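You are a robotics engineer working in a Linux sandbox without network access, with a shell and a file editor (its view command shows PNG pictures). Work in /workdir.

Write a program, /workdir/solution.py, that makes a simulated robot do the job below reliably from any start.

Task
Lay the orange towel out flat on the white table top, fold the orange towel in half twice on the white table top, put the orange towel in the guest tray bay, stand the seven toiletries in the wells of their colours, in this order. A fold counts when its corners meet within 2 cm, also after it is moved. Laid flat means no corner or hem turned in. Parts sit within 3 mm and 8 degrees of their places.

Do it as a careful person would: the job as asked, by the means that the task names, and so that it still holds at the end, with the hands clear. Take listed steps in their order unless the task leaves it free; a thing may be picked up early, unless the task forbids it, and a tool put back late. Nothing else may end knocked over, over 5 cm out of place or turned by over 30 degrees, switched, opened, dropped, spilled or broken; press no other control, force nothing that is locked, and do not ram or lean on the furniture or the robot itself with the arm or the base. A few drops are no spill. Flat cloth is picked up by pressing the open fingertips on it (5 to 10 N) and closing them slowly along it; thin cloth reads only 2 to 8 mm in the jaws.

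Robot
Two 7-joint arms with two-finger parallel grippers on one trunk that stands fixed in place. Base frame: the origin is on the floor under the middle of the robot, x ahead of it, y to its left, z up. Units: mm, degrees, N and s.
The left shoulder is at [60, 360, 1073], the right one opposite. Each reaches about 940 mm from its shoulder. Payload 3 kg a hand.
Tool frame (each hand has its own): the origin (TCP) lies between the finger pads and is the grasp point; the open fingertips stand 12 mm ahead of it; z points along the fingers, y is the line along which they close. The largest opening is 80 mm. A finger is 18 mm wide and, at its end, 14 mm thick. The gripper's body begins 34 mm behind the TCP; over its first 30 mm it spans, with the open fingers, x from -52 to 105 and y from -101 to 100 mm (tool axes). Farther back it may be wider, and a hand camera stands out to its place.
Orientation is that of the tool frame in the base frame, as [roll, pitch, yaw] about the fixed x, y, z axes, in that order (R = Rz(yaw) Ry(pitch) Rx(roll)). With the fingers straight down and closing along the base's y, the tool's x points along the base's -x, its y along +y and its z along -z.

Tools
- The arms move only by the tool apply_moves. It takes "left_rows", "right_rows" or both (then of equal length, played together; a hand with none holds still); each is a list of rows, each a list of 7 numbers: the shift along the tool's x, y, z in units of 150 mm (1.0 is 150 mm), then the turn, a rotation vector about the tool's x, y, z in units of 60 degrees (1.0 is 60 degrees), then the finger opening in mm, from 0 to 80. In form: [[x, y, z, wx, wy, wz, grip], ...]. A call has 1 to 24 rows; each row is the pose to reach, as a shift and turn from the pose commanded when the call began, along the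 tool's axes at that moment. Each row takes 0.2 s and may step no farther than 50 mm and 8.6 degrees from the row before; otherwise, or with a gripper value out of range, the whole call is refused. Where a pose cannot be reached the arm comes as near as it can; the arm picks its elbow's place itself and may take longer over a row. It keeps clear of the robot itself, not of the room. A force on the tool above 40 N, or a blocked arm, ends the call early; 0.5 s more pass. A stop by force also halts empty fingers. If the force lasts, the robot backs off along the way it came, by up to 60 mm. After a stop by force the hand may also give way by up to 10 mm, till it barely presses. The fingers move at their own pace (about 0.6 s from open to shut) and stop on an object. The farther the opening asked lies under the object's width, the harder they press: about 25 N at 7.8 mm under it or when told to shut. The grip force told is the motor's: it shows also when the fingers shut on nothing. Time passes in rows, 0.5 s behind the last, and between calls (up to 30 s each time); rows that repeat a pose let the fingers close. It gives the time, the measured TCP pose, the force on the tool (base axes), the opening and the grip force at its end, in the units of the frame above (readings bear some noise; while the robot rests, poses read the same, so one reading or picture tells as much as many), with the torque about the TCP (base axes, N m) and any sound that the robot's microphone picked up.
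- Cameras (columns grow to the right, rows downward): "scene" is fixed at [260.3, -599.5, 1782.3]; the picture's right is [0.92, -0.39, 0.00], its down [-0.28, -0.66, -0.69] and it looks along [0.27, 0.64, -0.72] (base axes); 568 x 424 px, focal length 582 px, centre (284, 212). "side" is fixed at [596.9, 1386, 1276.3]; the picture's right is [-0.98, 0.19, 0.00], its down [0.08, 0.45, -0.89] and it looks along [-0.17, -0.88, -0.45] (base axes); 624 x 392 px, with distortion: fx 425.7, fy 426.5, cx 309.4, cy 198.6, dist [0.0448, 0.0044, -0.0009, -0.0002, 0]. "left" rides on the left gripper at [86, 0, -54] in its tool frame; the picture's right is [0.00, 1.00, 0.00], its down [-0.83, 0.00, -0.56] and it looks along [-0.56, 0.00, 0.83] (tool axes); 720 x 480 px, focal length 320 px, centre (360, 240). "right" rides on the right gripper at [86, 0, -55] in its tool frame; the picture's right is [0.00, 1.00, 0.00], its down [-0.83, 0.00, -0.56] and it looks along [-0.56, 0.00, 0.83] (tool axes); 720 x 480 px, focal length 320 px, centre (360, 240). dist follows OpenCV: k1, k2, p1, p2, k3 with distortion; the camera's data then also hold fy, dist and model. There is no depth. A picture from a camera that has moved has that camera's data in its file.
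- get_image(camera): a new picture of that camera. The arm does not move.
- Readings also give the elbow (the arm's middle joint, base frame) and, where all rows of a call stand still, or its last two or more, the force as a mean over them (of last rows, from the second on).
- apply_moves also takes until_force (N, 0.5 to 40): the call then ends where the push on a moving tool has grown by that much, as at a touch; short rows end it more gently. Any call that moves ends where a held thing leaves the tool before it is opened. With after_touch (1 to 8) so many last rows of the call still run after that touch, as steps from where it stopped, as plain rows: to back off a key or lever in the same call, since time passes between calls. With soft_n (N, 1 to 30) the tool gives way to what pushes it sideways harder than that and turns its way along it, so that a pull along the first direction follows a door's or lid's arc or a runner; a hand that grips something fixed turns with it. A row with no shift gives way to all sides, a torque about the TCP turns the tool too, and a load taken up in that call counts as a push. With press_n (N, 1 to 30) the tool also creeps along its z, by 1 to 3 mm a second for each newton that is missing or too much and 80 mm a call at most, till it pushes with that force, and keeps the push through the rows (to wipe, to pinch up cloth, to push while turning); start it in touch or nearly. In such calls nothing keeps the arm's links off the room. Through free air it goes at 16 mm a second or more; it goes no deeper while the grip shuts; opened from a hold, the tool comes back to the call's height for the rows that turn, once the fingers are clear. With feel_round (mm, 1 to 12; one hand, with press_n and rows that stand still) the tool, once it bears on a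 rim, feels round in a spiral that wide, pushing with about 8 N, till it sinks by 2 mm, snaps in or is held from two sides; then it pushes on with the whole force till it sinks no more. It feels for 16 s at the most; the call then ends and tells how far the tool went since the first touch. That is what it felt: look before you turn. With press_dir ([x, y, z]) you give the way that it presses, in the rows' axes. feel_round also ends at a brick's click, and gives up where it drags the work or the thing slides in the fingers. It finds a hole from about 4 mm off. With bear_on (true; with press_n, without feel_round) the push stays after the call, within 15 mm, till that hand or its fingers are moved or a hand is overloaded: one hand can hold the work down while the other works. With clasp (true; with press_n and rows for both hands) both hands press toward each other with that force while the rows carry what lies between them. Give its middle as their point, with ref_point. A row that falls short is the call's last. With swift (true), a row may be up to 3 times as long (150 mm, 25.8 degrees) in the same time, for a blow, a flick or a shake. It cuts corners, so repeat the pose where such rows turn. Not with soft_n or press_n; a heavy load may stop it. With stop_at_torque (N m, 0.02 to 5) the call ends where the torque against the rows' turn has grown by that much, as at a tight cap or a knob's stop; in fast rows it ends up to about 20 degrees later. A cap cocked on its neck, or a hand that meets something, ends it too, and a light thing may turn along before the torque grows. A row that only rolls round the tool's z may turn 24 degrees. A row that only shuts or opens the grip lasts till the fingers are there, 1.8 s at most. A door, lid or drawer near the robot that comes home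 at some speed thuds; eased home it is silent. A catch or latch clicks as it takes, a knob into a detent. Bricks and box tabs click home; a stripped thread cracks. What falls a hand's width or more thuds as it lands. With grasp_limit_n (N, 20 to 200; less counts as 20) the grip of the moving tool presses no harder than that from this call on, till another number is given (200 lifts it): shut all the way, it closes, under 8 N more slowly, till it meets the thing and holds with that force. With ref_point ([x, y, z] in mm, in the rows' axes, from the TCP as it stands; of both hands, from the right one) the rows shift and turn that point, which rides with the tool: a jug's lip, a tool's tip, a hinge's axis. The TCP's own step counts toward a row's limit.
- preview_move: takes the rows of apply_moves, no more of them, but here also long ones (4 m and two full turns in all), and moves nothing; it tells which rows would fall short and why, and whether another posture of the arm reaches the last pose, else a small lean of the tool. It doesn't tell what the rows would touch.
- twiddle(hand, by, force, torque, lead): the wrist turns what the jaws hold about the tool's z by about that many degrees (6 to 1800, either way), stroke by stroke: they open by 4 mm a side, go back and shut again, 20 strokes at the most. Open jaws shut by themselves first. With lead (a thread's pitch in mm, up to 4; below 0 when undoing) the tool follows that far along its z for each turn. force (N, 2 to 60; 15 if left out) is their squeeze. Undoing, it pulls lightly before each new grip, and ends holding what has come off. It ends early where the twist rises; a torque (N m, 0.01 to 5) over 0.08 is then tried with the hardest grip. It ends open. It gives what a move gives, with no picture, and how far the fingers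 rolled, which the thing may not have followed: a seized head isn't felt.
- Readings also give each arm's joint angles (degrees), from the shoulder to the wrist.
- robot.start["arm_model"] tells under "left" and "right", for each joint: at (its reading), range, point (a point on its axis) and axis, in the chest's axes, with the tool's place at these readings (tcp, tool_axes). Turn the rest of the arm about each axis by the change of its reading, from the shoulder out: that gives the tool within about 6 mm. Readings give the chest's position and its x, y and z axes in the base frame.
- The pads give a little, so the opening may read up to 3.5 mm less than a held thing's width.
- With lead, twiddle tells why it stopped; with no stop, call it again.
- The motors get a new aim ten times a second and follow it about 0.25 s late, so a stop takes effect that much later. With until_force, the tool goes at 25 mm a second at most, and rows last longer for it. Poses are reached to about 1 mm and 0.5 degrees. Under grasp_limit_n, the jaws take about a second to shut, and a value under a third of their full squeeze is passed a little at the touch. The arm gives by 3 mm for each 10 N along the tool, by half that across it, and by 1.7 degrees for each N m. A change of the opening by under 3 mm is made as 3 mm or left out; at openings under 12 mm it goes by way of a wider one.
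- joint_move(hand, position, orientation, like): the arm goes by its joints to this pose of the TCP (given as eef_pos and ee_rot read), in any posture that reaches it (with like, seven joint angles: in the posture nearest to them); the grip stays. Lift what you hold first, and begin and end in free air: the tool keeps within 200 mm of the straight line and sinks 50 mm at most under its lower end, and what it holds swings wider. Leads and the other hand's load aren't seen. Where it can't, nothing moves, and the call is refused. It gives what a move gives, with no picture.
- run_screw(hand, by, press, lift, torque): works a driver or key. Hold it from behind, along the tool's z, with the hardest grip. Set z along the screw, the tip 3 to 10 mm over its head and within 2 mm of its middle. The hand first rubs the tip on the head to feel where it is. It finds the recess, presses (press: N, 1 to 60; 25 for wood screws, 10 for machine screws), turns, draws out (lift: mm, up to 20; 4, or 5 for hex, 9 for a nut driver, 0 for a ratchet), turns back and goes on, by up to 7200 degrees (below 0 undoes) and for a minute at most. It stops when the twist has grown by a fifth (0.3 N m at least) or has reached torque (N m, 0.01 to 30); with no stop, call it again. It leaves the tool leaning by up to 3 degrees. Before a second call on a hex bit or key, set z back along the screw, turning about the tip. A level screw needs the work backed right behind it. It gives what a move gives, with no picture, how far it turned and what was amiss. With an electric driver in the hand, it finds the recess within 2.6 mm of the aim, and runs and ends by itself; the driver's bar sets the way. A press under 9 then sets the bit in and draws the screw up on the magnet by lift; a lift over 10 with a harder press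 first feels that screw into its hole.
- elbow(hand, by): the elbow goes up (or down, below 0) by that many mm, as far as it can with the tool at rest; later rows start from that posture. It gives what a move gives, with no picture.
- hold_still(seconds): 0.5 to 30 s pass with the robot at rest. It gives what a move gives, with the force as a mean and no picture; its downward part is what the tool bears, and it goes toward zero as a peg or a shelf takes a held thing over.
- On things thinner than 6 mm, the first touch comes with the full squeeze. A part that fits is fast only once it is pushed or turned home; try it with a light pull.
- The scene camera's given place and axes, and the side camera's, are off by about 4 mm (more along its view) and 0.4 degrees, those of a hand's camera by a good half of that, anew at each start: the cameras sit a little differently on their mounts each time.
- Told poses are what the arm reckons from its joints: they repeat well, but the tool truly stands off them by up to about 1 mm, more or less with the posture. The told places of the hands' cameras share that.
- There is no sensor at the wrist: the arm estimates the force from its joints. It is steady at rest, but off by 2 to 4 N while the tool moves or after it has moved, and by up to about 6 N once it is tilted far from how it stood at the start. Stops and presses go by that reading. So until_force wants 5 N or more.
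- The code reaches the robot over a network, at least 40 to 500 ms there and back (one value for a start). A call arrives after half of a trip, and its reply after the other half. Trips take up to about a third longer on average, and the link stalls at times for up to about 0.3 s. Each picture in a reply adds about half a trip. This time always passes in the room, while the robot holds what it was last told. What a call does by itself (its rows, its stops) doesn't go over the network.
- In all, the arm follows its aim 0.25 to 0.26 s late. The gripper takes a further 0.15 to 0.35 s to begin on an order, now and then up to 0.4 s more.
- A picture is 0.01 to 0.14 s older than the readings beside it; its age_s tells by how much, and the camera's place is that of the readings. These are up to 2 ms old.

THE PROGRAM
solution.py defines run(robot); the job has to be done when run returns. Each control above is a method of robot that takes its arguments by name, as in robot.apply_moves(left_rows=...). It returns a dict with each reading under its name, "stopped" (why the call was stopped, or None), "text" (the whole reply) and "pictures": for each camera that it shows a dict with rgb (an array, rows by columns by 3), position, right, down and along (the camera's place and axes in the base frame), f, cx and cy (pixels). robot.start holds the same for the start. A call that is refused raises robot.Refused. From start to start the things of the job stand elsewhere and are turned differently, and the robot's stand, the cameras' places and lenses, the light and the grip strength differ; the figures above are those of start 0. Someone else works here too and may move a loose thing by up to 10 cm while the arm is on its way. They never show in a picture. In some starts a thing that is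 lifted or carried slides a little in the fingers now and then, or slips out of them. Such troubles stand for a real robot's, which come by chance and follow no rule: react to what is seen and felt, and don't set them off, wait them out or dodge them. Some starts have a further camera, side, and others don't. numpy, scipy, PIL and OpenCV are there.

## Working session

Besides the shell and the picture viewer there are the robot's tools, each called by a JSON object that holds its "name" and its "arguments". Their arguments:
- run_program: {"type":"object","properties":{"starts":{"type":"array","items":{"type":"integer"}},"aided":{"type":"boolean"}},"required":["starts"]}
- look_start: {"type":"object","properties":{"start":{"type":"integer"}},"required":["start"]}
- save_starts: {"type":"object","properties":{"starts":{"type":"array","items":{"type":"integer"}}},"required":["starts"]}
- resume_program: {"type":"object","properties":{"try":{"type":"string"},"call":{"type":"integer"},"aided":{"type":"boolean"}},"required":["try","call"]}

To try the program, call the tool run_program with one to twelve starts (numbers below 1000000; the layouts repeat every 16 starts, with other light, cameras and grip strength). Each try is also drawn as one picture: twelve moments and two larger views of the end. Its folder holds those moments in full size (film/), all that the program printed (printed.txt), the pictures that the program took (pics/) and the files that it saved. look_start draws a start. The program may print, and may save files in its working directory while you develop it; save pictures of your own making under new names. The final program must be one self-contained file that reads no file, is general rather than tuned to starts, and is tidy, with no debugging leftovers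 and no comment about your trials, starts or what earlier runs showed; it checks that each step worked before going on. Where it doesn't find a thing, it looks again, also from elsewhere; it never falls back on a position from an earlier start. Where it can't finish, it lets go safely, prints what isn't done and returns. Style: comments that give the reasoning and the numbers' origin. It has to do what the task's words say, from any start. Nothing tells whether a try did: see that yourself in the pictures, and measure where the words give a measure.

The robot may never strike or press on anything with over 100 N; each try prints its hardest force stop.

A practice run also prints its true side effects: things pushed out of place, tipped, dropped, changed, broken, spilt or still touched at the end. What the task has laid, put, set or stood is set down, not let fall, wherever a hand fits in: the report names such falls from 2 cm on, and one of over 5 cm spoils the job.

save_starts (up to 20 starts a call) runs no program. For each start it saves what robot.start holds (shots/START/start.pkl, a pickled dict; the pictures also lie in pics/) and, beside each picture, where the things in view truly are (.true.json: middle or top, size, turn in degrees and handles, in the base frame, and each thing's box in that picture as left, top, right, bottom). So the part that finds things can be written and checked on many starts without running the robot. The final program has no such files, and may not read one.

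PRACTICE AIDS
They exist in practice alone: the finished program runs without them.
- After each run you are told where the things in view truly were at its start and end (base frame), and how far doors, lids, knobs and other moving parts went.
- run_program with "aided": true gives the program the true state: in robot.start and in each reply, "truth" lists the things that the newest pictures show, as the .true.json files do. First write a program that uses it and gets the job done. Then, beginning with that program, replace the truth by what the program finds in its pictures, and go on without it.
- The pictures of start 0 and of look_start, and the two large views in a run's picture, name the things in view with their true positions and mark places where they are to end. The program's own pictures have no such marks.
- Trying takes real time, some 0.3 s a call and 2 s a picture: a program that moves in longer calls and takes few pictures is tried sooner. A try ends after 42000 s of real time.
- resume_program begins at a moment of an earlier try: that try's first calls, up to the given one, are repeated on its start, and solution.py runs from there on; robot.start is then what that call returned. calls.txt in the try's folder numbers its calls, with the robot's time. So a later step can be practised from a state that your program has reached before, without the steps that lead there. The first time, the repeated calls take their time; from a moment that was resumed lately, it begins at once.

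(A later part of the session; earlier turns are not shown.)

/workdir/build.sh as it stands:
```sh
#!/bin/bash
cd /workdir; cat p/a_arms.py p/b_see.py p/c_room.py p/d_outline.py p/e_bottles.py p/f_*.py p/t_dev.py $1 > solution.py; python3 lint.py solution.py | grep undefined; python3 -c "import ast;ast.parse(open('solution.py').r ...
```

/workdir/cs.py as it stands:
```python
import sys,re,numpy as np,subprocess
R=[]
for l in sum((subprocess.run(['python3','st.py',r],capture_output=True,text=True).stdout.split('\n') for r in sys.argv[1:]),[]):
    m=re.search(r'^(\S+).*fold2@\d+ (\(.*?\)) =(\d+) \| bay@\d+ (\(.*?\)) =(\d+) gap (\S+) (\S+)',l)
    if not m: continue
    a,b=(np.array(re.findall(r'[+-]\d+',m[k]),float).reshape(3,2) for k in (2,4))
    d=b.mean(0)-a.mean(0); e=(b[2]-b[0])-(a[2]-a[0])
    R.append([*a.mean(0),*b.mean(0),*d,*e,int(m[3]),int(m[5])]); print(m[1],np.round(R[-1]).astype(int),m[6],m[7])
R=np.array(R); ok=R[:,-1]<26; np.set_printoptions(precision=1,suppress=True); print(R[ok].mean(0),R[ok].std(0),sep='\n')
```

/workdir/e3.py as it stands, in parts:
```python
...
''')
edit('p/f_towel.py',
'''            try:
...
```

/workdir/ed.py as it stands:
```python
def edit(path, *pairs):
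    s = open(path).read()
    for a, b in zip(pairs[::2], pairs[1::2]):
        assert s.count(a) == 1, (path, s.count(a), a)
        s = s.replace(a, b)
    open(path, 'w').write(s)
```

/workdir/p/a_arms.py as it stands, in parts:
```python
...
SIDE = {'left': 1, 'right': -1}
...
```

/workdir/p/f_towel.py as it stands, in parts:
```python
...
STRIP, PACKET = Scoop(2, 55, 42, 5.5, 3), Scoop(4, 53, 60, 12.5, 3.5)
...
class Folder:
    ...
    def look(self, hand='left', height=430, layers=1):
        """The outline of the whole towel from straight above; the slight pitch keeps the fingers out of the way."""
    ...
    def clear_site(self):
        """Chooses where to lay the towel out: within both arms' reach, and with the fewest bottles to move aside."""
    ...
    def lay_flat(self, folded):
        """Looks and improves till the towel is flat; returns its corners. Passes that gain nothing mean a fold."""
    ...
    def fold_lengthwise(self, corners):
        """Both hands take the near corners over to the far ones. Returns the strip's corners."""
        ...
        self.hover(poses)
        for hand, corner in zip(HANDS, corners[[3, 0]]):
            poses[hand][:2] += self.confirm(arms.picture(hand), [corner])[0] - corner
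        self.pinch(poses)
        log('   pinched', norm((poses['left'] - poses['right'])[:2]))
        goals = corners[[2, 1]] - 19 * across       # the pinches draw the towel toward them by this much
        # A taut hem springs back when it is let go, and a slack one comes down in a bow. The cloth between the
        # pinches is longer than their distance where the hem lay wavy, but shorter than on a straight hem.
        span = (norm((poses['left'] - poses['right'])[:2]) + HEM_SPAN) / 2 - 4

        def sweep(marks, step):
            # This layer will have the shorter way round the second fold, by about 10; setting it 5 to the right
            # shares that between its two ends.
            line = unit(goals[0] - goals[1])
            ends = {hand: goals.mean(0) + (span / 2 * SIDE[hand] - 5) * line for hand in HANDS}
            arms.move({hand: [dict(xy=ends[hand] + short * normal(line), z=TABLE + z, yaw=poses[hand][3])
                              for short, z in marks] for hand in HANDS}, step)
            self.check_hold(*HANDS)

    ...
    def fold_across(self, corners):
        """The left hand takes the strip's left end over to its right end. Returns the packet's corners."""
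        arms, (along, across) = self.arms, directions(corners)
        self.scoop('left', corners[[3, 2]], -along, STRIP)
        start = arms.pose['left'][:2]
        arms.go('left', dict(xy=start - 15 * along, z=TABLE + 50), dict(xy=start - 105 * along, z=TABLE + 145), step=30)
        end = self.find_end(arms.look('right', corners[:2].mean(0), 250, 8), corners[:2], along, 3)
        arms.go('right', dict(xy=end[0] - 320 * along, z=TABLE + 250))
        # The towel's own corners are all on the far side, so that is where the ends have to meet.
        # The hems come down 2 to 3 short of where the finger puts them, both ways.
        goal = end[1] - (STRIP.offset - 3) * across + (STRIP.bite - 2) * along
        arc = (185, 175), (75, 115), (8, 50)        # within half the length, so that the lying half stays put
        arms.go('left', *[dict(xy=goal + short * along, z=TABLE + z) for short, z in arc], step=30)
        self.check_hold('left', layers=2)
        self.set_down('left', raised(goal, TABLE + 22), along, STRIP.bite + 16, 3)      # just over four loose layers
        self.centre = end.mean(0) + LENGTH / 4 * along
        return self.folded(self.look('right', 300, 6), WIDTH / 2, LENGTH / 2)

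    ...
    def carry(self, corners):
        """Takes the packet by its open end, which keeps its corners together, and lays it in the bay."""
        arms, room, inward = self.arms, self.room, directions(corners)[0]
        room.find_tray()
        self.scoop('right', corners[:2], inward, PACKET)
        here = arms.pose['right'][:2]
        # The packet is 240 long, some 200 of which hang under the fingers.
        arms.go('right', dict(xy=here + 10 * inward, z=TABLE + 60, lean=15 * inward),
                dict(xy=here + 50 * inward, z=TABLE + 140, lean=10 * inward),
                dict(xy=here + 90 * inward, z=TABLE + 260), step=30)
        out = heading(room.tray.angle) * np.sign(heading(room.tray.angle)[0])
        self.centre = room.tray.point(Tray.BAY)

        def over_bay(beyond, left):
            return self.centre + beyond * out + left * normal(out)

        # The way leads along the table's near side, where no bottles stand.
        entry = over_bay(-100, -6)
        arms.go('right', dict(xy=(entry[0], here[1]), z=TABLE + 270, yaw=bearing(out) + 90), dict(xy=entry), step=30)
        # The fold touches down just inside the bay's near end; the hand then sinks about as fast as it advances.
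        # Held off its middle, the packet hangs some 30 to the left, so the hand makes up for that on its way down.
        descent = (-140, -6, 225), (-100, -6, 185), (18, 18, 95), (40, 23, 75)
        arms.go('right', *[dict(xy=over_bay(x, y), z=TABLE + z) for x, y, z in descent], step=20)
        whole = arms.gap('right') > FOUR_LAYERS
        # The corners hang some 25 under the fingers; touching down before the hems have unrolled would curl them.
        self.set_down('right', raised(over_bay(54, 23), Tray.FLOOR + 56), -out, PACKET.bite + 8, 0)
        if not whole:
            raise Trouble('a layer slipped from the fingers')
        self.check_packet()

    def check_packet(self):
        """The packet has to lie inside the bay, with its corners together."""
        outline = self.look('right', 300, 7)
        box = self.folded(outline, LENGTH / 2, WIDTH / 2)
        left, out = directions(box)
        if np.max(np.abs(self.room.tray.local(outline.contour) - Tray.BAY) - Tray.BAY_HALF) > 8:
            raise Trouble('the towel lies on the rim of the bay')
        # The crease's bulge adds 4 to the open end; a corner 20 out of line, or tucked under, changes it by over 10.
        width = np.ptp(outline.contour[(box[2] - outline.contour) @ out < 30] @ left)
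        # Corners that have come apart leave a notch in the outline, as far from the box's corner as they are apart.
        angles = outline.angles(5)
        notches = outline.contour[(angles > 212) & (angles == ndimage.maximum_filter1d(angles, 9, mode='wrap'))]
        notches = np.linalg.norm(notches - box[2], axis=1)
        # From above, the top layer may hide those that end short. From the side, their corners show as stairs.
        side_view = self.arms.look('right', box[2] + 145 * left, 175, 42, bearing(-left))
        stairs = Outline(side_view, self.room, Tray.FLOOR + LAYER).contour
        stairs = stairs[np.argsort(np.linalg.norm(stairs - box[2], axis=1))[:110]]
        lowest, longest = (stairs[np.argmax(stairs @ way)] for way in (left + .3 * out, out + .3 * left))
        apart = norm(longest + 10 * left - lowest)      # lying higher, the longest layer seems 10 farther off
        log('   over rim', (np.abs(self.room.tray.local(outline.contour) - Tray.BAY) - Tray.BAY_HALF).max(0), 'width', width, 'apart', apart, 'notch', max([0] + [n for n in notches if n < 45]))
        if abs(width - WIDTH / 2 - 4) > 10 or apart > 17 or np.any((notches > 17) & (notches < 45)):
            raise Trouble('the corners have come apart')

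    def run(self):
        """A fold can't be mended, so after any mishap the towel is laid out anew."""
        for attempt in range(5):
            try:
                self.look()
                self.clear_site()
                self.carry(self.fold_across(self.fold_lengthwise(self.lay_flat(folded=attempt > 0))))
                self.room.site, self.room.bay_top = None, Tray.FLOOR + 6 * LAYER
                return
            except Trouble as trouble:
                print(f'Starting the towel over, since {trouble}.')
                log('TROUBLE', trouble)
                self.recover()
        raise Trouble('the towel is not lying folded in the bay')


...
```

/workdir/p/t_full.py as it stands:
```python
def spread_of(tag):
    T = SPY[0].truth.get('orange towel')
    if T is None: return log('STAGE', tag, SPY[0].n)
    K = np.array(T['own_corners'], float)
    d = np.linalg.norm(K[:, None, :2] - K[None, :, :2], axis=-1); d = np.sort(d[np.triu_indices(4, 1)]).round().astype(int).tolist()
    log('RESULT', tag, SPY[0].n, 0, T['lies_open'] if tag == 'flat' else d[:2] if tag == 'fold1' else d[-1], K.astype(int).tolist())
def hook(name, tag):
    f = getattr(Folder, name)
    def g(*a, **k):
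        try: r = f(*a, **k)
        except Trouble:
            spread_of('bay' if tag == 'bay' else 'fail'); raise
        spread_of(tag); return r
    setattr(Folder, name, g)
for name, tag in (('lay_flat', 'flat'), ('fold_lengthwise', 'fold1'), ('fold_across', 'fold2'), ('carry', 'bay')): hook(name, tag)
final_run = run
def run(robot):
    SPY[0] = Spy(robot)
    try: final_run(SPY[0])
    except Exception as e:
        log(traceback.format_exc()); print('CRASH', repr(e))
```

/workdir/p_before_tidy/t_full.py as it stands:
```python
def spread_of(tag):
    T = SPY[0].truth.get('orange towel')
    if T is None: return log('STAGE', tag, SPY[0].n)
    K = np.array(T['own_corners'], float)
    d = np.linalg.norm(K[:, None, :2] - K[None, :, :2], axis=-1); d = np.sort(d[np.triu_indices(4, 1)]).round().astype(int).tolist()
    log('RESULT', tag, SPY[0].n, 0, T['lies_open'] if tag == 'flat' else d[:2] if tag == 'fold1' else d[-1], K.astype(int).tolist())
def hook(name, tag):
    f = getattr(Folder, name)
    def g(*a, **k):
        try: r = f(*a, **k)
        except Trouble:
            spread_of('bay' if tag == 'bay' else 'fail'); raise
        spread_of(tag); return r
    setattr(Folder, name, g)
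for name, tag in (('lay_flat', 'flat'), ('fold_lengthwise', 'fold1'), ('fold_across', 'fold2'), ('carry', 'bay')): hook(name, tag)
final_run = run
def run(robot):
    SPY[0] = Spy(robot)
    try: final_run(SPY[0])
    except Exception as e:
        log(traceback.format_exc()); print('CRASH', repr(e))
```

```bash
cd /workdir && python3 - <<'E'
from ed import edit
edit('p/f_towel.py',
"HEM_SPAN) / 2 - 4\n","HEM_SPAN) / 2 - 6\n",
"""            # This layer will have the shorter way round the second fold, by about 10; setting it 5 to the right
            # shares that between its two ends.
""",
"""            # This layer will have the shorter way round the second fold; setting it 3 to the right shares that
            # between its two ends.
""",
"(span / 2 * SIDE[hand] - 5)","(span / 2 * SIDE[hand] - 3)",
"""        # The hems come down 2 to 3 short of where the finger puts them, both ways.
        goal = end[1] - (STRIP.offset - 3) * across + (STRIP.bite - 2) * along
""",
"""        # The hems come down 2 to 3 short of where the finger puts them, both ways. Along the towel they are left
        # short, since the bottom layer will fall back by about 6 when the packet is laid in the bay.
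        goal = end[1] - (STRIP.offset - 3) * across + STRIP.bite * along
""",
"""        self.check_packet()

    def check_packet(self):
        \"\"\"The packet has to lie inside the bay, with its corners together.\"\"\"
""",
"""
    def check_packet(self, most_apart):
        \"\"\"The packet has to lie inside the bay, with its corners together.\"\"\"
""",
"apart > 17 or np.any((notches > 17) & (notches < 45))","apart > most_apart or np.any((notches > 17) & (notches < 45))",
"""        for attempt in range(5):
            try:
                self.look()
                self.clear_site()
                self.carry(self.fold_across(self.fold_lengthwise(self.lay_flat(folded=attempt > 0))))
""",
"""        for attempt in range(6):
            try:
                self.look()
                self.clear_site()
                self.carry(self.fold_across(self.fold_lengthwise(self.lay_flat(folded=attempt > 0))))
                # Of the 20 allowed, 5 are kept for the pictures' error; less as the tries run out.
                self.check_packet(15 + attempt)
""")
edit('p/t_full.py',"('carry', 'bay')","('check_packet', 'bay')")
E
grep -n "goal = end" -B4 -A6 p/f_towel.py
```

```text
467-        arms.go('right', dict(xy=end[0] - 320 * along, z=TABLE + 250))
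468-        # The towel's own corners are all on the far side, so that is where the ends have to meet.
469-        # The hems come down 2 to 3 short of where the finger puts them, both ways. Along the towel they are left
470-        # short, since the bottom layer will fall back by about 6 when the packet is laid in the bay.
471:        goal = end[1] - (STRIP.offset - 3) * across + STRIP.bite * along
472-        arc = (185, 175), (75, 115), (8, 50)        # within half the length, so that the lying half stays put
473-        arms.go('left', *[dict(xy=goal + short * along, z=TABLE + z) for short, z in arc], step=30)
474-        self.check_hold('left', layers=2)
475-        self.set_down('left', raised(goal, TABLE + 22), along, STRIP.bite + 16, 3)      # just over four loose layers
476-        self.centre = end.mean(0) + LENGTH / 4 * along
477-        return self.folded(self.look('right', 300, 6), WIDTH / 2, LENGTH / 2)
```

```bash
cd /workdir && python3 - <<'E'
from ed import edit
edit('p/t_full.py',"spread_of('bay' if tag == 'bay' else 'fail'); raise\n        spread_of(tag); return r","spread_of('bay' if tag in ('bay', None) else 'fail'); raise\n        tag and spread_of(tag); return r","('check_packet', 'bay')","('check_packet', 'bay'), ('carry', None)")
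edit('cs.py',r"(\(.*?\)) =(\d+) \| bay@\d+ (\(.*?\)) =(\d+) gap",r"(\([^=]*\)) =(\d+) \| bay@\d+ (\([^=]*\)) =(\d+) .*gap")
E
./build.sh p/t_full.py; python3 cs.py 084 085 | tail -2
```

```text
[ 2.  -2.8  1.3  5.1 -0.7  7.8  4.   2.2  9.3 12. ]
[4.1 2.8 6.1 5.4 8.  3.7 5.4 3.8 3.4 4.2]
```

{"name": "run_program", "arguments": {"starts": [178,179,181,182,184,185,187,188,189,190,224,193], "aided": true}}

```text
start 178: the program ran to its end; ended at 966 s after 413 calls; force stops 0; side effects: none; picture: runs/086_start178/film.png
truly, at the start (base frame, mm): orange towel middle [484.0, 142.0, 763.0], its own corners [[437.0, 98.0, 743.0], [525.0, 34.0, 745.0], [534.0, 290.0, 744.0], [413.0, 103.0, 769.0]], 25% lying open; white table top top [565.0, 40.0, 740.0], turned -90.0 degrees; guest tray bay top [440.0, -218.0, 746.0], turned -90.0 degrees; green shampoo miniature middle [712.0, 6.0, 782.0], turned -133.0 degrees; yellow conditioner miniature middle [801.0, -187.0, 782.0], turned 49.0 degrees; blue shower gel miniature middle [690.0, -220.0, 777.0], turned 156.0 degrees; pink body lotion miniature middle [605.0, -490.0, 777.0], turned 99.0 degrees; purple bath foam miniature middle [830.0, -397.0, 785.0], turned -3.0 degrees; white hand wash miniature middle [547.0, -37.0, 779.0], turned -98.0 degrees; red face cream pot middle [719.0, -88.0, 765.0], turned -111.0 degrees; hand towel middle [832.0, -6.0, 965.0], its own corners [[837.0, -146.0, 828.0], [844.0, 134.0, 835.0], [824.0, 126.0, 853.0], [824.0, -144.0, 859.0]], 8% lying open
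truly, at the end (base frame, mm): orange towel middle [443.0, -213.0, 758.0], its own corners [[559.0, -139.0, 749.0], [559.0, -146.0, 755.0], [560.0, -144.0, 761.0], [556.0, -139.0, 769.0]], 26% lying open; white table top top [565.0, 40.0, 740.0], turned -90.0 degrees; guest tray bay top [440.0, -212.0, 746.0], turned -91.0 degrees; green shampoo miniature middle [573.0, -364.0, 788.0], turned -135.0 degrees; yellow conditioner miniature middle [528.0, -363.0, 788.0], turned -1.0 degrees; blue shower gel miniature middle [483.0, -362.0, 783.0], turned 154.0 degrees; pink body lotion miniature middle [438.0, -362.0, 783.0], turned 88.0 degrees; purple bath foam miniature middle [392.0, -361.0, 790.0], turned 145.0 degrees; white hand wash miniature middle [347.0, -360.0, 785.0], turned -105.0 degrees; red face cream pot middle [302.0, -360.0, 771.0], turned -32.0 degrees; folded pyjama top middle [487.0, 793.0, 771.0], turned -89.0 degrees; folded pyjama top middle [490.0, 797.0, 750.0], turned -91.0 degrees
Starting the towel over, since the corners have come apart.

start 179: the program ran to its end; ended at 622 s after 249 calls; force stops 0; side effects: none; picture: runs/086_start179/film.png
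truly, at the start (base frame, mm): orange towel middle [516.0, 138.0, 760.0], its own corners [[472.0, 92.0, 743.0], [566.0, 33.0, 743.0], [570.0, 287.0, 744.0], [370.0, 145.0, 743.0]], 28% lying open; white table top top [665.0, -60.0, 740.0], turned -90.0 degrees; guest tray bay top [540.0, -318.0, 746.0], turned -90.0 degrees; green shampoo miniature middle [726.0, -159.0, 782.0], turned -86.0 degrees; yellow conditioner miniature middle [851.0, -419.0, 782.0], turned 165.0 degrees; blue shower gel miniature middle [804.0, -509.0, 777.0], turned 176.0 degrees; pink body lotion miniature middle [779.0, -266.0, 777.0], turned 24.0 degrees; purple bath foam miniature middle [597.0, -134.0, 785.0], turned -25.0 degrees; white hand wash miniature middle [806.0, 4.0, 779.0], turned 126.0 degrees; red face cream pot middle [760.0, -107.0, 765.0], turned -13.0 degrees; bamboo guest tray middle [540.0, -350.0, 753.0], turned -90.0 degrees
truly, at the end (base frame, mm): orange towel middle [543.0, -318.0, 759.0], its own corners [[657.0, -247.0, 755.0], [656.0, -243.0, 749.0], [655.0, -244.0, 768.0], [657.0, -240.0, 763.0]], 26% lying open; white table top top [665.0, -60.0, 740.0], turned -90.0 degrees; guest tray bay top [540.0, -318.0, 746.0], turned -90.0 degrees; green shampoo miniature middle [675.0, -468.0, 788.0], turned -97.0 degrees; yellow conditioner miniature middle [629.0, -467.0, 788.0], turned 125.0 degrees; blue shower gel miniature middle [586.0, -467.0, 783.0], turned -151.0 degrees; pink body lotion miniature middle [541.0, -468.0, 783.0], turned 29.0 degrees; purple bath foam miniature middle [496.0, -468.0, 790.0], turned -26.0 degrees; white hand wash miniature middle [450.0, -467.0, 785.0], turned 146.0 degrees; red face cream pot middle [406.0,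 -468.0, 771.0], turned -23.0 degrees; folded pyjama top middle [587.0, 693.0, 771.0], turned -89.0 degrees; folded pyjama top middle [590.0, 698.0, 750.0], turned -91.0 degrees

start 181: the program ran to its end; ended at 621 s after 278 calls; force stops 0; side effects: none; picture: runs/086_start181/film.png
truly, at the start (base frame, mm): orange towel middle [497.0, 103.0, 764.0], its own corners [[428.0, 78.0, 743.0], [514.0, -4.0, 743.0], [567.0, 233.0, 743.0], [391.0, 96.0, 743.0]], 24% lying open; white table top top [565.0, 40.0, 740.0], turned -90.0 degrees; guest tray bay top [440.0, -218.0, 746.0], turned -90.0 degrees; green shampoo miniature middle [753.0, -338.0, 782.0], turned -30.0 degrees; yellow conditioner miniature middle [803.0, -104.0, 782.0], turned -153.0 degrees; blue shower gel miniature middle [732.0, 40.0, 777.0], turned 66.0 degrees; pink body lotion miniature middle [702.0, -223.0, 777.0], turned -153.0 degrees; purple bath foam miniature middle [773.0, -182.0, 785.0], turned -51.0 degrees; white hand wash miniature middle [596.0, -59.0, 779.0], turned -47.0 degrees; red face cream pot middle [818.0, -257.0, 765.0], turned 159.0 degrees; hand towel middle [832.0, -6.0, 965.0], its own corners [[837.0, -146.0, 828.0], [844.0, 135.0, 835.0], [824.0, 127.0, 853.0], [824.0, -144.0, 859.0]], 8% lying open; bamboo guest tray middle [440.0, -250.0, 753.0], turned -90.0 degrees
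truly, at the end (base frame, mm): orange towel middle [438.0, -220.0, 762.0], its own corners [[544.0, -148.0, 754.0], [542.0, -145.0, 749.0], [552.0, -141.0, 771.0], [550.0, -143.0, 760.0]], 25% lying open; white table top top [565.0, 40.0, 740.0], turned -90.0 degrees; guest tray bay top [440.0, -218.0, 746.0], turned -90.0 degrees; green shampoo miniature middle [574.0, -368.0, 788.0], turned 0.0 degrees; yellow conditioner miniature middle [529.0, -368.0, 788.0], turned -143.0 degrees; blue shower gel miniature middle [485.0, -367.0, 783.0], turned 26.0 degrees; pink body lotion miniature middle [440.0, -367.0, 783.0], turned -164.0 degrees; purple bath foam miniature middle [395.0, -367.0, 790.0], turned -22.0 degrees; white hand wash miniature middle [350.0, -368.0, 785.0], turned -27.0 degrees; red face cream pot middle [305.0, -368.0, 771.0], turned 119.0 degrees; folded pyjama top middle [487.0, 793.0, 771.0], turned -89.0 degrees; folded pyjama top middle [490.0, 798.0, 750.0], turned -91.0 degrees

start 182: the program ran to its end; ended at 542 s after 232 calls; force stops 0; side effects: none; picture: runs/086_start182/film.png
truly, at the start (base frame, mm): orange towel middle [567.0, 155.0, 758.0], its own corners [[503.0, 119.0, 743.0], [579.0, 35.0, 743.0], [664.0, 288.0, 744.0], [428.0, 244.0, 744.0]], 32% lying open; white table top top [665.0, -60.0, 740.0], turned -90.0 degrees; guest tray bay top [540.0, -318.0, 746.0], turned -90.0 degrees; green shampoo miniature middle [929.0, -421.0, 782.0], turned -33.0 degrees; yellow conditioner miniature middle [826.0, -351.0, 782.0], turned 142.0 degrees; blue shower gel miniature middle [820.0, -219.0, 777.0], turned -80.0 degrees; pink body lotion miniature middle [745.0, -366.0, 777.0],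 turned 168.0 degrees; purple bath foam miniature middle [738.0, -484.0, 785.0], turned -38.0 degrees; white hand wash miniature middle [706.0, -134.0, 779.0], turned -15.0 degrees; red face cream pot middle [831.0, -423.0, 765.0], turned 140.0 degrees; bamboo guest tray middle [540.0, -350.0, 753.0], turned -90.0 degrees; hand towel middle [932.0, -105.0, 965.0], its own corners [[937.0, -246.0, 828.0], [944.0, 35.0, 835.0], [924.0, 27.0, 853.0], [924.0, -244.0, 859.0]], 8% lying open
truly, at the end (base frame, mm): orange towel middle [547.0, -314.0, 759.0], its own corners [[671.0, -254.0, 749.0], [668.0, -246.0, 755.0], [666.0, -250.0, 761.0], [660.0, -247.0, 771.0]], 26% lying open; white table top top [665.0, -60.0, 740.0], turned -90.0 degrees; guest tray bay top [540.0, -318.0, 746.0], turned -90.0 degrees; green shampoo miniature middle [676.0, -467.0, 788.0], turned -133.0 degrees; yellow conditioner miniature middle [630.0, -468.0, 788.0], turned 141.0 degrees; blue shower gel miniature middle [585.0, -467.0, 783.0], turned -40.0 degrees; pink body lotion miniature middle [540.0, -467.0, 783.0], turned 138.0 degrees; purple bath foam miniature middle [495.0, -468.0, 790.0], turned -78.0 degrees; white hand wash miniature middle [450.0, -467.0, 785.0], turned 26.0 degrees; red face cream pot middle [404.0, -467.0, 771.0], turned 140.0 degrees; folded pyjama top middle [587.0, 693.0, 771.0], turned -89.0 degrees; folded pyjama top middle [590.0, 698.0, 750.0], turned -91.0 degrees

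start 184: the program ran to its end; ended at 618 s after 250 calls; force stops 0; side effects: none; picture: runs/086_start184/film.png
truly, at the start (base frame, mm): orange towel middle [489.0, 142.0, 761.0], its own corners [[402.0, 111.0, 743.0], [507.0, 34.0, 743.0], [617.0, 247.0, 743.0], [377.0, 255.0, 744.0]], 28% lying open; white table top top [615.0, -60.0, 740.0], turned -90.0 degrees; guest tray bay top [490.0, -318.0, 746.0], turned -90.0 degrees; green shampoo miniature middle [695.0, -291.0, 782.0], turned 138.0 degrees; yellow conditioner miniature middle [800.0, -334.0, 782.0], turned -166.0 degrees; blue shower gel miniature middle [737.0, -470.0, 777.0], turned 0.0 degrees; pink body lotion miniature middle [712.0, -64.0, 777.0], turned 33.0 degrees; purple bath foam miniature middle [696.0, -403.0, 785.0], turned 43.0 degrees; white hand wash miniature middle [754.0, 17.0, 779.0], turned -45.0 degrees; red face cream pot middle [862.0, -495.0, 765.0], turned 133.0 degrees; bamboo guest tray middle [490.0, -350.0, 753.0], turned -90.0 degrees
truly, at the end (base frame, mm): orange towel middle [491.0, -313.0, 760.0], its own corners [[615.0, -245.0, 750.0], [609.0, -244.0, 755.0], [607.0, -249.0, 762.0], [603.0, -243.0, 773.0]], 25% lying open; white table top top [615.0, -60.0, 740.0], turned -90.0 degrees; guest tray bay top [490.0, -318.0, 746.0], turned -90.0 degrees; green shampoo miniature middle [626.0, -469.0, 788.0], turned 108.0 degrees; yellow conditioner miniature middle [581.0, -468.0, 788.0], turned -167.0 degrees; blue shower gel miniature middle [536.0, -468.0, 783.0], turned -80.0 degrees; pink body lotion miniature middle [490.0, -468.0, 783.0], turned 33.0 degrees; purple bath foam miniature middle [446.0, -468.0, 790.0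], turned 83.0 degrees; white hand wash miniature middle [400.0, -468.0, 785.0], turned -5.0 degrees; red face cream pot middle [356.0, -467.0, 771.0], turned -136.0 degrees; folded pyjama top middle [537.0, 693.0, 771.0], turned -89.0 degrees; folded pyjama top middle [540.0, 697.0, 750.0], turned -91.0 degrees; bamboo guest tray middle [490.0, -350.0, 753.0], turned -90.0 degrees

start 185: the program ran to its end; ended at 1396 s after 493 calls; force stops 0; side effects: none; picture: runs/086_start185/film.png
truly, at the start (base frame, mm): orange towel middle [511.0, 182.0, 760.0], its own corners [[444.0, 150.0, 743.0], [528.0, 68.0, 743.0], [594.0, 318.0, 744.0], [397.0, 205.0, 769.0]], 28% lying open; white table top top [615.0, -10.0, 740.0], turned -90.0 degrees; guest tray bay top [490.0, -268.0, 746.0], turned -90.0 degrees; green shampoo miniature middle [718.0, -147.0, 782.0], turned 12.0 degrees; yellow conditioner miniature middle [623.0, -101.0, 782.0], turned 28.0 degrees; blue shower gel miniature middle [706.0, -87.0, 777.0], turned 73.0 degrees; pink body lotion miniature middle [783.0, -282.0, 777.0], turned -8.0 degrees; purple bath foam miniature middle [753.0, -488.0, 785.0], turned 145.0 degrees; white hand wash miniature middle [695.0, -252.0, 779.0], turned -70.0 degrees; red face cream pot middle [791.0, -223.0, 765.0], turned 129.0 degrees; bamboo guest tray middle [490.0, -300.0, 753.0], turned -90.0 degrees; hand towel middle [882.0, -56.0, 965.0], its own corners [[887.0, -196.0, 828.0], [894.0, 84.0, 835.0], [874.0, 76.0, 853.0], [874.0, -194.0, 859.0]], 8% lying open
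truly, at the end (base frame, mm): orange towel middle [487.0, -264.0, 759.0], its own corners [[606.0, -202.0, 755.0], [612.0, -198.0, 750.0], [601.0, -195.0, 773.0], [604.0, -198.0, 763.0]], 26% lying open; white table top top [615.0, -10.0, 740.0], turned -90.0 degrees; guest tray bay top [490.0, -268.0, 746.0], turned -90.0 degrees; green shampoo miniature middle [625.0, -418.0, 788.0], turned 82.0 degrees; yellow conditioner miniature middle [580.0, -417.0, 788.0], turned 28.0 degrees; blue shower gel miniature middle [535.0, -418.0, 783.0], turned 33.0 degrees; pink body lotion miniature middle [490.0, -418.0, 783.0], turned -88.0 degrees; purple bath foam miniature middle [446.0, -418.0, 790.0], turned 94.0 degrees; white hand wash miniature middle [399.0, -417.0, 785.0], turned -39.0 degrees; red face cream pot middle [354.0, -418.0, 771.0], turned -110.0 degrees; folded pyjama top middle [537.0, 743.0, 771.0], turned -89.0 degrees; folded pyjama top middle [540.0, 747.0, 750.0], turned -91.0 degrees
Starting the towel over, since the corners have come apart.

start 187: the program ran to its end; ended at 570 s after 257 calls; force stops 0; side effects: none; picture: runs/086_start187/film.png
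truly, at the start (base frame, mm): orange towel middle [479.0, 157.0, 759.0], its own corners [[443.0, 102.0, 743.0], [538.0, 50.0, 747.0], [512.0, 310.0, 744.0], [312.0, 180.0, 744.0]], 33% lying open; white table top top [615.0, -60.0, 740.0], turned -90.0 degrees; guest tray bay top [490.0, -318.0, 746.0], turned -90.0 degrees; green shampoo miniature middle [600.0, -561.0, 782.0], turned 118.0 degrees; yellow conditioner miniature middle [744.0, -355.0, 782.0], turned 34.0 degrees; blue shower gel miniature middle [877.0, -425.0, 777.0], turned 71.0 degrees; pink body lotion miniature middle [846.0, -256.0, 777.0], turned -168.0 degrees; purple bath foam miniature middle [680.0, -150.0, 785.0], turned -50.0 degrees; white hand wash miniature middle [732.0, 17.0, 779.0], turned -22.0 degrees; red face cream pot middle [699.0, -80.0, 765.0], turned 75.0 degrees; bamboo guest tray middle [490.0, -350.0, 753.0], turned -90.0 degrees; hand towel middle [882.0, -106.0, 965.0], its own corners [[887.0, -246.0, 828.0], [894.0, 35.0, 835.0], [874.0, 27.0, 853.0], [874.0, -244.0, 859.0]], 8% lying open
truly, at the end (base frame, mm): orange towel middle [488.0, -319.0, 759.0], its own corners [[602.0, -252.0, 755.0], [605.0, -249.0, 749.0], [600.0, -246.0, 771.0], [610.0, -249.0, 760.0]], 26% lying open; white table top top [615.0, -60.0, 740.0], turned -90.0 degrees; guest tray bay top [490.0, -318.0, 746.0], turned -90.0 degrees; green shampoo miniature middle [625.0, -468.0, 788.0], turned -172.0 degrees; yellow conditioner miniature middle [581.0, -468.0, 788.0], turned 34.0 degrees; blue shower gel miniature middle [536.0, -468.0, 783.0], turned 70.0 degrees; pink body lotion miniature middle [491.0, -468.0, 783.0], turned -178.0 degrees; purple bath foam miniature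 middle [444.0, -468.0, 790.0], turned -9.0 degrees; white hand wash miniature middle [400.0, -468.0, 785.0], turned 18.0 degrees; red face cream pot middle [355.0, -469.0, 771.0], turned 135.0 degrees; folded pyjama top middle [537.0, 693.0, 771.0], turned -89.0 degrees; folded pyjama top middle [540.0, 698.0, 750.0], turned -91.0 degrees; bamboo guest tray middle [490.0, -350.0, 753.0], turned -90.0 degrees

start 188: the program ran to its end; ended at 580 s after 269 calls; force stops 0; side effects: none; picture: runs/086_start188/film.png
truly, at the start (base frame, mm): orange towel middle [539.0, 74.0, 762.0], its own corners [[493.0, 35.0, 743.0], [581.0, -29.0, 745.0], [590.0, 216.0, 744.0], [442.0, 21.0, 763.0]], 25% lying open; white table top top [665.0, -60.0, 740.0], turned -90.0 degrees; guest tray bay top [540.0, -318.0, 746.0], turned -90.0 degrees; green shampoo miniature middle [673.0, -573.0, 782.0], turned 14.0 degrees; yellow conditioner miniature middle [757.0, -154.0, 782.0], turned 55.0 degrees; blue shower gel miniature middle [686.0, -147.0, 777.0], turned -107.0 degrees; pink body lotion miniature middle [743.0, -497.0, 777.0], turned 142.0 degrees; purple bath foam miniature middle [905.0, -315.0, 785.0], turned 106.0 degrees; white hand wash miniature middle [944.0, -400.0, 779.0], turned -50.0 degrees; red face cream pot middle [790.0, -253.0, 765.0], turned -125.0 degrees
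truly, at the end (base frame, mm): orange towel middle [543.0, -318.0, 759.0], its own corners [[656.0, -242.0, 755.0], [657.0, -242.0, 749.0], [653.0, -244.0, 769.0], [657.0, -243.0, 761.0]], 27% lying open; white table top top [665.0, -60.0, 740.0], turned -90.0 degrees; guest tray bay top [540.0, -318.0, 746.0], turned -90.0 degrees; green shampoo miniature middle [675.0, -468.0, 788.0], turned 64.0 degrees; yellow conditioner miniature middle [630.0, -468.0, 788.0], turned 56.0 degrees; blue shower gel miniature middle [585.0, -468.0, 783.0], turned -148.0 degrees; pink body lotion miniature middle [540.0, -468.0, 783.0], turned 142.0 degrees; purple bath foam miniature middle [495.0, -468.0, 790.0], turned 116.0 degrees; white hand wash miniature middle [450.0, -468.0, 785.0], turned 50.0 degrees; red face cream pot middle [404.0, -469.0, 771.0], turned -101.0 degrees; folded pyjama top middle [587.0, 693.0, 771.0], turned -89.0 degrees; folded pyjama top middle [590.0, 697.0, 750.0], turned -91.0 degrees

start 189: the program ran to its end; ended at 656 s after 266 calls; force stops 0; side effects: none; picture: runs/086_start189/film.png
truly, at the start (base frame, mm): orange towel middle [437.0, 68.0, 761.0], its own corners [[392.0, 23.0, 743.0], [488.0, -34.0, 743.0], [490.0, 213.0, 743.0], [302.0, 36.0, 743.0]], 26% lying open; white table top top [565.0, -60.0, 740.0], turned -90.0 degrees; guest tray bay top [440.0, -318.0, 746.0], turned -90.0 degrees; green shampoo miniature middle [531.0, -156.0, 782.0], turned -26.0 degrees; yellow conditioner miniature middle [736.0, -282.0, 782.0], turned 133.0 degrees; blue shower gel miniature middle [674.0, -188.0, 777.0], turned -104.0 degrees; pink body lotion miniature middle [644.0, -401.0, 777.0],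 turned -47.0 degrees; purple bath foam miniature middle [639.0, -243.0, 785.0], turned -13.0 degrees; white hand wash miniature middle [827.0, -463.0, 779.0], turned 36.0 degrees; red face cream pot middle [671.0, -116.0, 765.0], turned 155.0 degrees; bamboo guest tray middle [440.0, -350.0, 753.0], turned -90.0 degrees; hand towel middle [832.0, -106.0, 965.0], its own corners [[837.0, -246.0, 828.0], [844.0, 35.0, 835.0], [824.0, 27.0, 853.0], [824.0, -244.0, 859.0]], 8% lying open
truly, at the end (base frame, mm): orange towel middle [437.0, -311.0, 761.0], its own corners [[556.0, -260.0, 755.0], [572.0, -254.0, 751.0], [560.0, -248.0, 768.0], [553.0, -264.0, 761.0]], 26% lying open; white table top top [565.0, -60.0, 740.0], turned -90.0 degrees; guest tray bay top [440.0, -318.0, 746.0], turned -90.0 degrees; green shampoo miniature middle [575.0, -468.0, 788.0], turned -26.0 degrees; yellow conditioner miniature middle [530.0, -468.0, 788.0], turned -89.0 degrees; blue shower gel miniature middle [485.0, -468.0, 783.0], turned -44.0 degrees; pink body lotion miniature middle [440.0, -468.0, 783.0], turned -47.0 degrees; purple bath foam miniature middle [395.0, -467.0, 790.0], turned 16.0 degrees; white hand wash miniature middle [350.0, -467.0, 785.0], turned -44.0 degrees; red face cream pot middle [305.0, -468.0, 771.0], turned 85.0 degrees; folded pyjama top middle [487.0, 693.0, 771.0], turned -89.0 degrees; folded pyjama top middle [490.0, 698.0, 750.0], turned -91.0 degrees; bamboo guest tray middle [440.0, -350.0, 753.0], turned -90.0 degrees

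start 190: the program ran to its end; ended at 1157 s after 437 calls; force stops 0; side effects: none; picture: runs/086_start190/film.png
truly, at the start (base frame, mm): orange towel middle [461.0, 125.0, 762.0], its own corners [[398.0, 102.0, 743.0], [449.0, 6.0, 746.0], [574.0, 245.0, 744.0], [373.0, 146.0, 753.0]], 26% lying open; white table top top [565.0, -10.0, 740.0], turned -90.0 degrees; guest tray bay top [440.0, -268.0, 746.0], turned -90.0 degrees; green shampoo miniature middle [760.0, -65.0, 782.0], turned 88.0 degrees; yellow conditioner miniature middle [741.0, -126.0, 782.0], turned 91.0 degrees; blue shower gel miniature middle [643.0, -217.0, 777.0], turned 144.0 degrees; pink body lotion miniature middle [821.0, -288.0, 777.0], turned 35.0 degrees; purple bath foam miniature middle [754.0, -478.0, 785.0], turned 65.0 degrees; white hand wash miniature middle [697.0, -398.0, 779.0], turned -58.0 degrees; red face cream pot middle [679.0, -484.0, 765.0], turned 37.0 degrees; hand towel middle [832.0, -56.0, 965.0], its own corners [[837.0, -196.0, 828.0], [844.0, 85.0, 835.0], [824.0, 77.0, 853.0], [824.0, -194.0, 859.0]], 8% lying open; bamboo guest tray middle [440.0, -300.0, 753.0], turned -90.0 degrees
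truly, at the end (base frame, mm): orange towel middle [442.0, -269.0, 759.0], its own corners [[566.0, -203.0, 750.0], [560.0, -204.0, 756.0], [560.0, -212.0, 762.0], [556.0, -198.0, 767.0]], 26% lying open; white table top top [565.0, -10.0, 740.0], turned -90.0 degrees; guest tray bay top [440.0, -268.0, 746.0], turned -90.0 degrees; green shampoo miniature middle [576.0, -419.0, 788.0], turned -132.0 degrees; yellow conditioner miniature middle [530.0, -418.0, 788.0], turned 111.0 degrees; blue shower gel miniature middle [485.0, -417.0, 783.0], turned 144.0 degrees; pink body lotion miniature middle [441.0, -418.0, 783.0], turned 11.0 degrees; purple bath foam miniature middle [396.0, -419.0, 790.0], turned -156.0 degrees; white hand wash miniature middle [350.0, -417.0, 785.0], turned -108.0 degrees; red face cream pot middle [304.0, -418.0, 771.0], turned 147.0 degrees; folded pyjama top middle [487.0, 743.0, 771.0], turned -89.0 degrees; folded pyjama top middle [490.0, 748.0, 750.0], turned -91.0 degrees

start 224: the program ran to its end; ended at 1556 s after 578 calls; force stops 0; side effects: none; picture: runs/086_start224/film.png
truly, at the start (base frame, mm): orange towel middle [484.0, 465.0, 763.0], its own corners [[431.0, 429.0, 743.0], [515.0, 356.0, 743.0], [553.0, 605.0, 744.0], [407.0, 439.0, 764.0]], 25% lying open; white table top top [565.0, 340.0, 740.0], turned -90.0 degrees; guest tray bay top [440.0, 82.0, 746.0], turned -90.0 degrees; green shampoo miniature middle [745.0, 290.0, 782.0], turned -40.0 degrees; yellow conditioner miniature middle [667.0, 104.0, 782.0], turned -113.0 degrees; blue shower gel miniature middle [776.0, 357.0, 777.0], turned -121.0 degrees; pink body lotion miniature middle [739.0, -56.0, 777.0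], turned 66.0 degrees; purple bath foam miniature middle [757.0, 182.0, 785.0], turned 69.0 degrees; white hand wash miniature middle [750.0, 7.0, 779.0], turned 64.0 degrees; red face cream pot middle [652.0, -20.0, 765.0], turned -83.0 degrees; bamboo guest tray middle [440.0, 50.0, 753.0], turned -90.0 degrees; hand towel middle [832.0, 294.0, 965.0], its own corners [[837.0, 154.0, 828.0], [844.0, 434.0, 835.0], [824.0, 426.0, 853.0], [824.0, 156.0, 859.0]], 8% lying open
truly, at the end (base frame, mm): orange towel middle [448.0, 87.0, 759.0], its own corners [[559.0, 159.0, 755.0], [561.0, 171.0, 750.0], [554.0, 165.0, 768.0], [553.0, 167.0, 761.0]], 26% lying open; white table top top [565.0, 340.0, 740.0], turned -90.0 degrees; guest tray bay top [440.0, 82.0, 746.0], turned -90.0 degrees; green shampoo miniature middle [575.0, -69.0, 788.0], turned -81.0 degrees; yellow conditioner miniature middle [530.0, -68.0, 788.0], turned -114.0 degrees; blue shower gel miniature middle [485.0, -68.0, 783.0], turned -80.0 degrees; pink body lotion miniature middle [440.0, -68.0, 783.0], turned -14.0 degrees; purple bath foam miniature middle [394.0, -69.0, 790.0], turned 99.0 degrees; white hand wash miniature middle [350.0, -67.0, 785.0], turned 104.0 degrees; red face cream pot middle [305.0, -68.0, 771.0], turned -73.0 degrees
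Starting the towel over, since the corners have come apart.
Starting the towel over, since the corners have come apart.

start 193: the program ran to its end; ended at 1296 s after 671 calls; force stops 1, the hardest at 40 N; side effects: none; picture: runs/086_start193/film.png
truly, at the start (base frame, mm): orange towel middle [577.0, 56.0, 762.0], its own corners [[526.0, 19.0, 743.0], [616.0, -50.0, 744.0], [628.0, 205.0, 744.0], [507.0, 12.0, 760.0]], 25% lying open; white table top top [665.0, -60.0, 740.0], turned -90.0 degrees; guest tray bay top [540.0, -318.0, 746.0], turned -90.0 degrees; green shampoo miniature middle [824.0, -285.0, 782.0], turned -127.0 degrees; yellow conditioner miniature middle [835.0, -74.0, 782.0], turned 84.0 degrees; blue shower gel miniature middle [728.0, -164.0, 777.0], turned 76.0 degrees; pink body lotion miniature middle [848.0, -455.0, 777.0], turned 170.0 degrees; purple bath foam miniature middle [841.0, -349.0, 785.0], turned -29.0 degrees; white hand wash miniature middle [888.0, -296.0, 779.0], turned -32.0 degrees; red face cream pot middle [749.0, -223.0, 765.0], turned 104.0 degrees; bamboo guest tray middle [540.0, -350.0, 753.0], turned -90.0 degrees
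truly, at the end (base frame, mm): orange towel middle [540.0, -320.0, 759.0], its own corners [[650.0, -251.0, 755.0], [656.0, -244.0, 749.0], [654.0, -253.0, 769.0], [657.0, -253.0, 760.0]], 26% lying open; white table top top [665.0, -60.0, 740.0], turned -90.0 degrees; guest tray bay top [542.0, -319.0, 746.0], turned -90.0 degrees; green shampoo miniature middle [675.0, -470.0, 788.0], turned -98.0 degrees; yellow conditioner miniature middle [622.0, -410.0, 760.0], turned 92.0 degrees; blue shower gel miniature middle [586.0, -470.0, 783.0], turned -37.0 degrees; pink body lotion miniature middle [541.0, -469.0, 783.0], turned 137.0 degrees; purple bath foam miniature middle [496.0, -468.0, 790.0], turned -28.0 degrees; white hand wash miniature middle [450.0, -469.0, 785.0], turned -83.0 degrees; red face cream pot middle [406.0, -468.0, 771.0], turned 31.0 degrees; folded pyjama top middle [587.0, 693.0, 771.0], turned -89.0 degrees; folded pyjama top middle [590.0, 698.0, 750.0], turned -91.0 degrees
Not done: these toiletries are not in their wells: yellow.
```

```bash
cd /workdir; python3 st.py 086; python3 cs.py 086 | tail -2; grep -h "over rim" -A1 runs/086_start189/log.txt | cut -c1-200
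```

```text
086/178 flat@56 f1@77 R(-5 +6) L(+3 -12) | fold2@96 (+0 -5)(+7 -3)(+6 -8) =10 | bay@116 (-3 -3)(+3 +10)(+8 +1) =14 gap 13.0 4.1
086/178 flat@190 f1@209 R(+2 +4) L(+2 -13) | fold2@225 (+4 -3)(+5 -3)(+7 -8) =11 | bay@243 (-7 +0)(-6 +1)(+0 -3) =8 gap 13.0 0.0
      / the corners have come apart / a bottle slipped in the fingers / a bottle slipped in the fingers / the white bottle keeps moving / a bottle slipped in the fingers
086/179 flat@86 f1@104 R(-2 +8) L(+9 -14) | fold2@120 (+2 -7)(+6 -7)(-3 -8) =9 | bay@138 (-4 +1)(+3 +1)(-1 -1) =7 gap 15.5 13.0
      / the fingers missed the towel
086/181 flat@68 f1@87 R(-1 +6) L(+2 -12) | fold2@106 (+1 -6)(+4 -4)(+3 -6) =7 | bay@125 (-3 +2)(+2 +8)(+4 +10) =11 gap 13.6 11.2
      / no clear way to grasp the yellow bottle
086/182 flat@68 f1@86 R(+8 +2) L(+4 -13) | fold2@102 (+8 -2)(+4 -3)(+2 -8) =8 | bay@120 (+8 -3)(+4 -5)(+7 -11) =13 gap 14.3 12.8
086/184 flat@88 f1@109 R(+3 +4) L(-4 -14) | fold2@125 (+4 -4)(-1 -6)(+4 -10) =11 | bay@144 (+1 -6)(-4 -8)(+2 -12) =12 gap 14.8 12.7
086/185 flat@98 f1@116 R(-2 +3) L(+4 -13) | fold2@132 (+1 -3)(+8 -7)(+4 -6) =11 | bay@150 (-13 +20)(-5 +21)(-8 +25) =26 gap 15.5 6.0
086/185 flat@314 f1@332 R(-3 +3) L(+2 -11) | fold2@351 (+1 -4)(+5 -7)(+3 -9) =9 | bay@370 (-4 -6)(+0 -8)(+3 -11) =11 gap 14.2 0.0
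      / the corners have come apart / the fingers missed the towel / a bottle slipped in the fingers
086/187 flat@75 f1@93 R(+1 +7) L(+2 -12) | fold2@109 (+3 -6)(+4 -3)(+4 -10) =11 | bay@128 (-3 -3)(+0 +5)(+3 -5) =10 gap 12.7 11.6
086/188 flat@72 f1@90 R(+2 +5) L(+7 -12) | fold2@106 (+5 -6)(+3 -6)(-3 -8) =9 | bay@125 (+0 -1)(-1 +0)(-2 -4) =4 gap 13.7 11.9
      / no clear way to grasp the white bottle
086/189 flat@52 f1@70 R(-10 +13) L(-6 -24) | fold2@87 (-5 -15)(-10 -14)(+0 -10) =17 | bay@106 (-6 -16)(-10 -19)(+6 -12) =21 gap 13.9 19.8
      / a bottle slipped in the fingers / the yellow bottle is not where it was
086/190 flat@262 f1@283 R(+4 +7) L(-9 -13) | fold2@299 (+6 -8)(-1 -7)(+8 -9) =12 | bay@318 (-1 -6)(-9 -6)(+5 -10) =15 gap 13.8 11.8
086/193 flat@74 f1@92 R(+0 +8) L(+5 -13) | fold2@108 (+3 -7)(+2 -3)(-3 -8) =9 | bay@126 (-2 -6)(-4 +0)(-4 -3) =6 gap 14.9 0.0
      / a bottle slipped in the fingers / a bottle slipped in the fingers / a bottle slipped in the fingers / the arm was stopped: stopped in row 2 (right hand): the forc / the blue bottle is not where it was / a bottle slipped in the fingers / the fingers missed the yellow bottle / a bottle slipped in the fingers / a bottle slipped in the fingers / the yellow bottle is not where it was / a bottle slipped in the fingers / the yellow bottle is not where it was / the yellow bottle is not where it was / the yellow bottle is not where it was / the fingers missed the yellow bottle / no clear way to grasp the yellow bottle / no clear way to grasp the yellow bottle / no clear way to grasp the yellow bottle / no clear way to grasp the yellow bottle / no clear way to grasp the yellow bottle / no clear way to grasp the yellow bottle
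086/224 flat@133 f1@155 R(-2 -1) L(+6 -10) | fold2@171 (+1 +1)(+2 +3)(-3 -2) =7 | bay@189 (+14 +5)(+15 +1)(+14 +5) =15 gap 12.8 4.6
086/224 flat@253 f1@275 R(-3 +6) L(+7 -10) | fold2@295 (-2 -6)(+0 -3)(-4 -8) =9 | bay@313 (+12 +11)(+9 +6)(+2 +4) =16 gap 12.8 3.5
086/224 flat@404 f1@429 R(-9 +6) L(+7 -12) | fold2@445 (-2 -7)(+2 -7)(-5 -9) =10 | bay@463 (-2 +12)(-8 +4)(-7 +6) =12 gap 13.3 11.6
      / the corners have come apart / the corners have come apart / the kite shows no second corner
[ 1.7 -6.2  0.8 -1.7 -1.   4.5  3.5  0.6  9.9 11.7]
[2.8 2.7 5.  6.4 5.8 5.5 3.8 3.6 2.4 4.2]
   over rim [-28.6  -1.7] width 150.16 apart 8.28 notch 9.38
RESULT bay 106 0 21 [[556, -260, 755], [572, -254, 751], [560, -248, 768], [553, -264, 761]]
```

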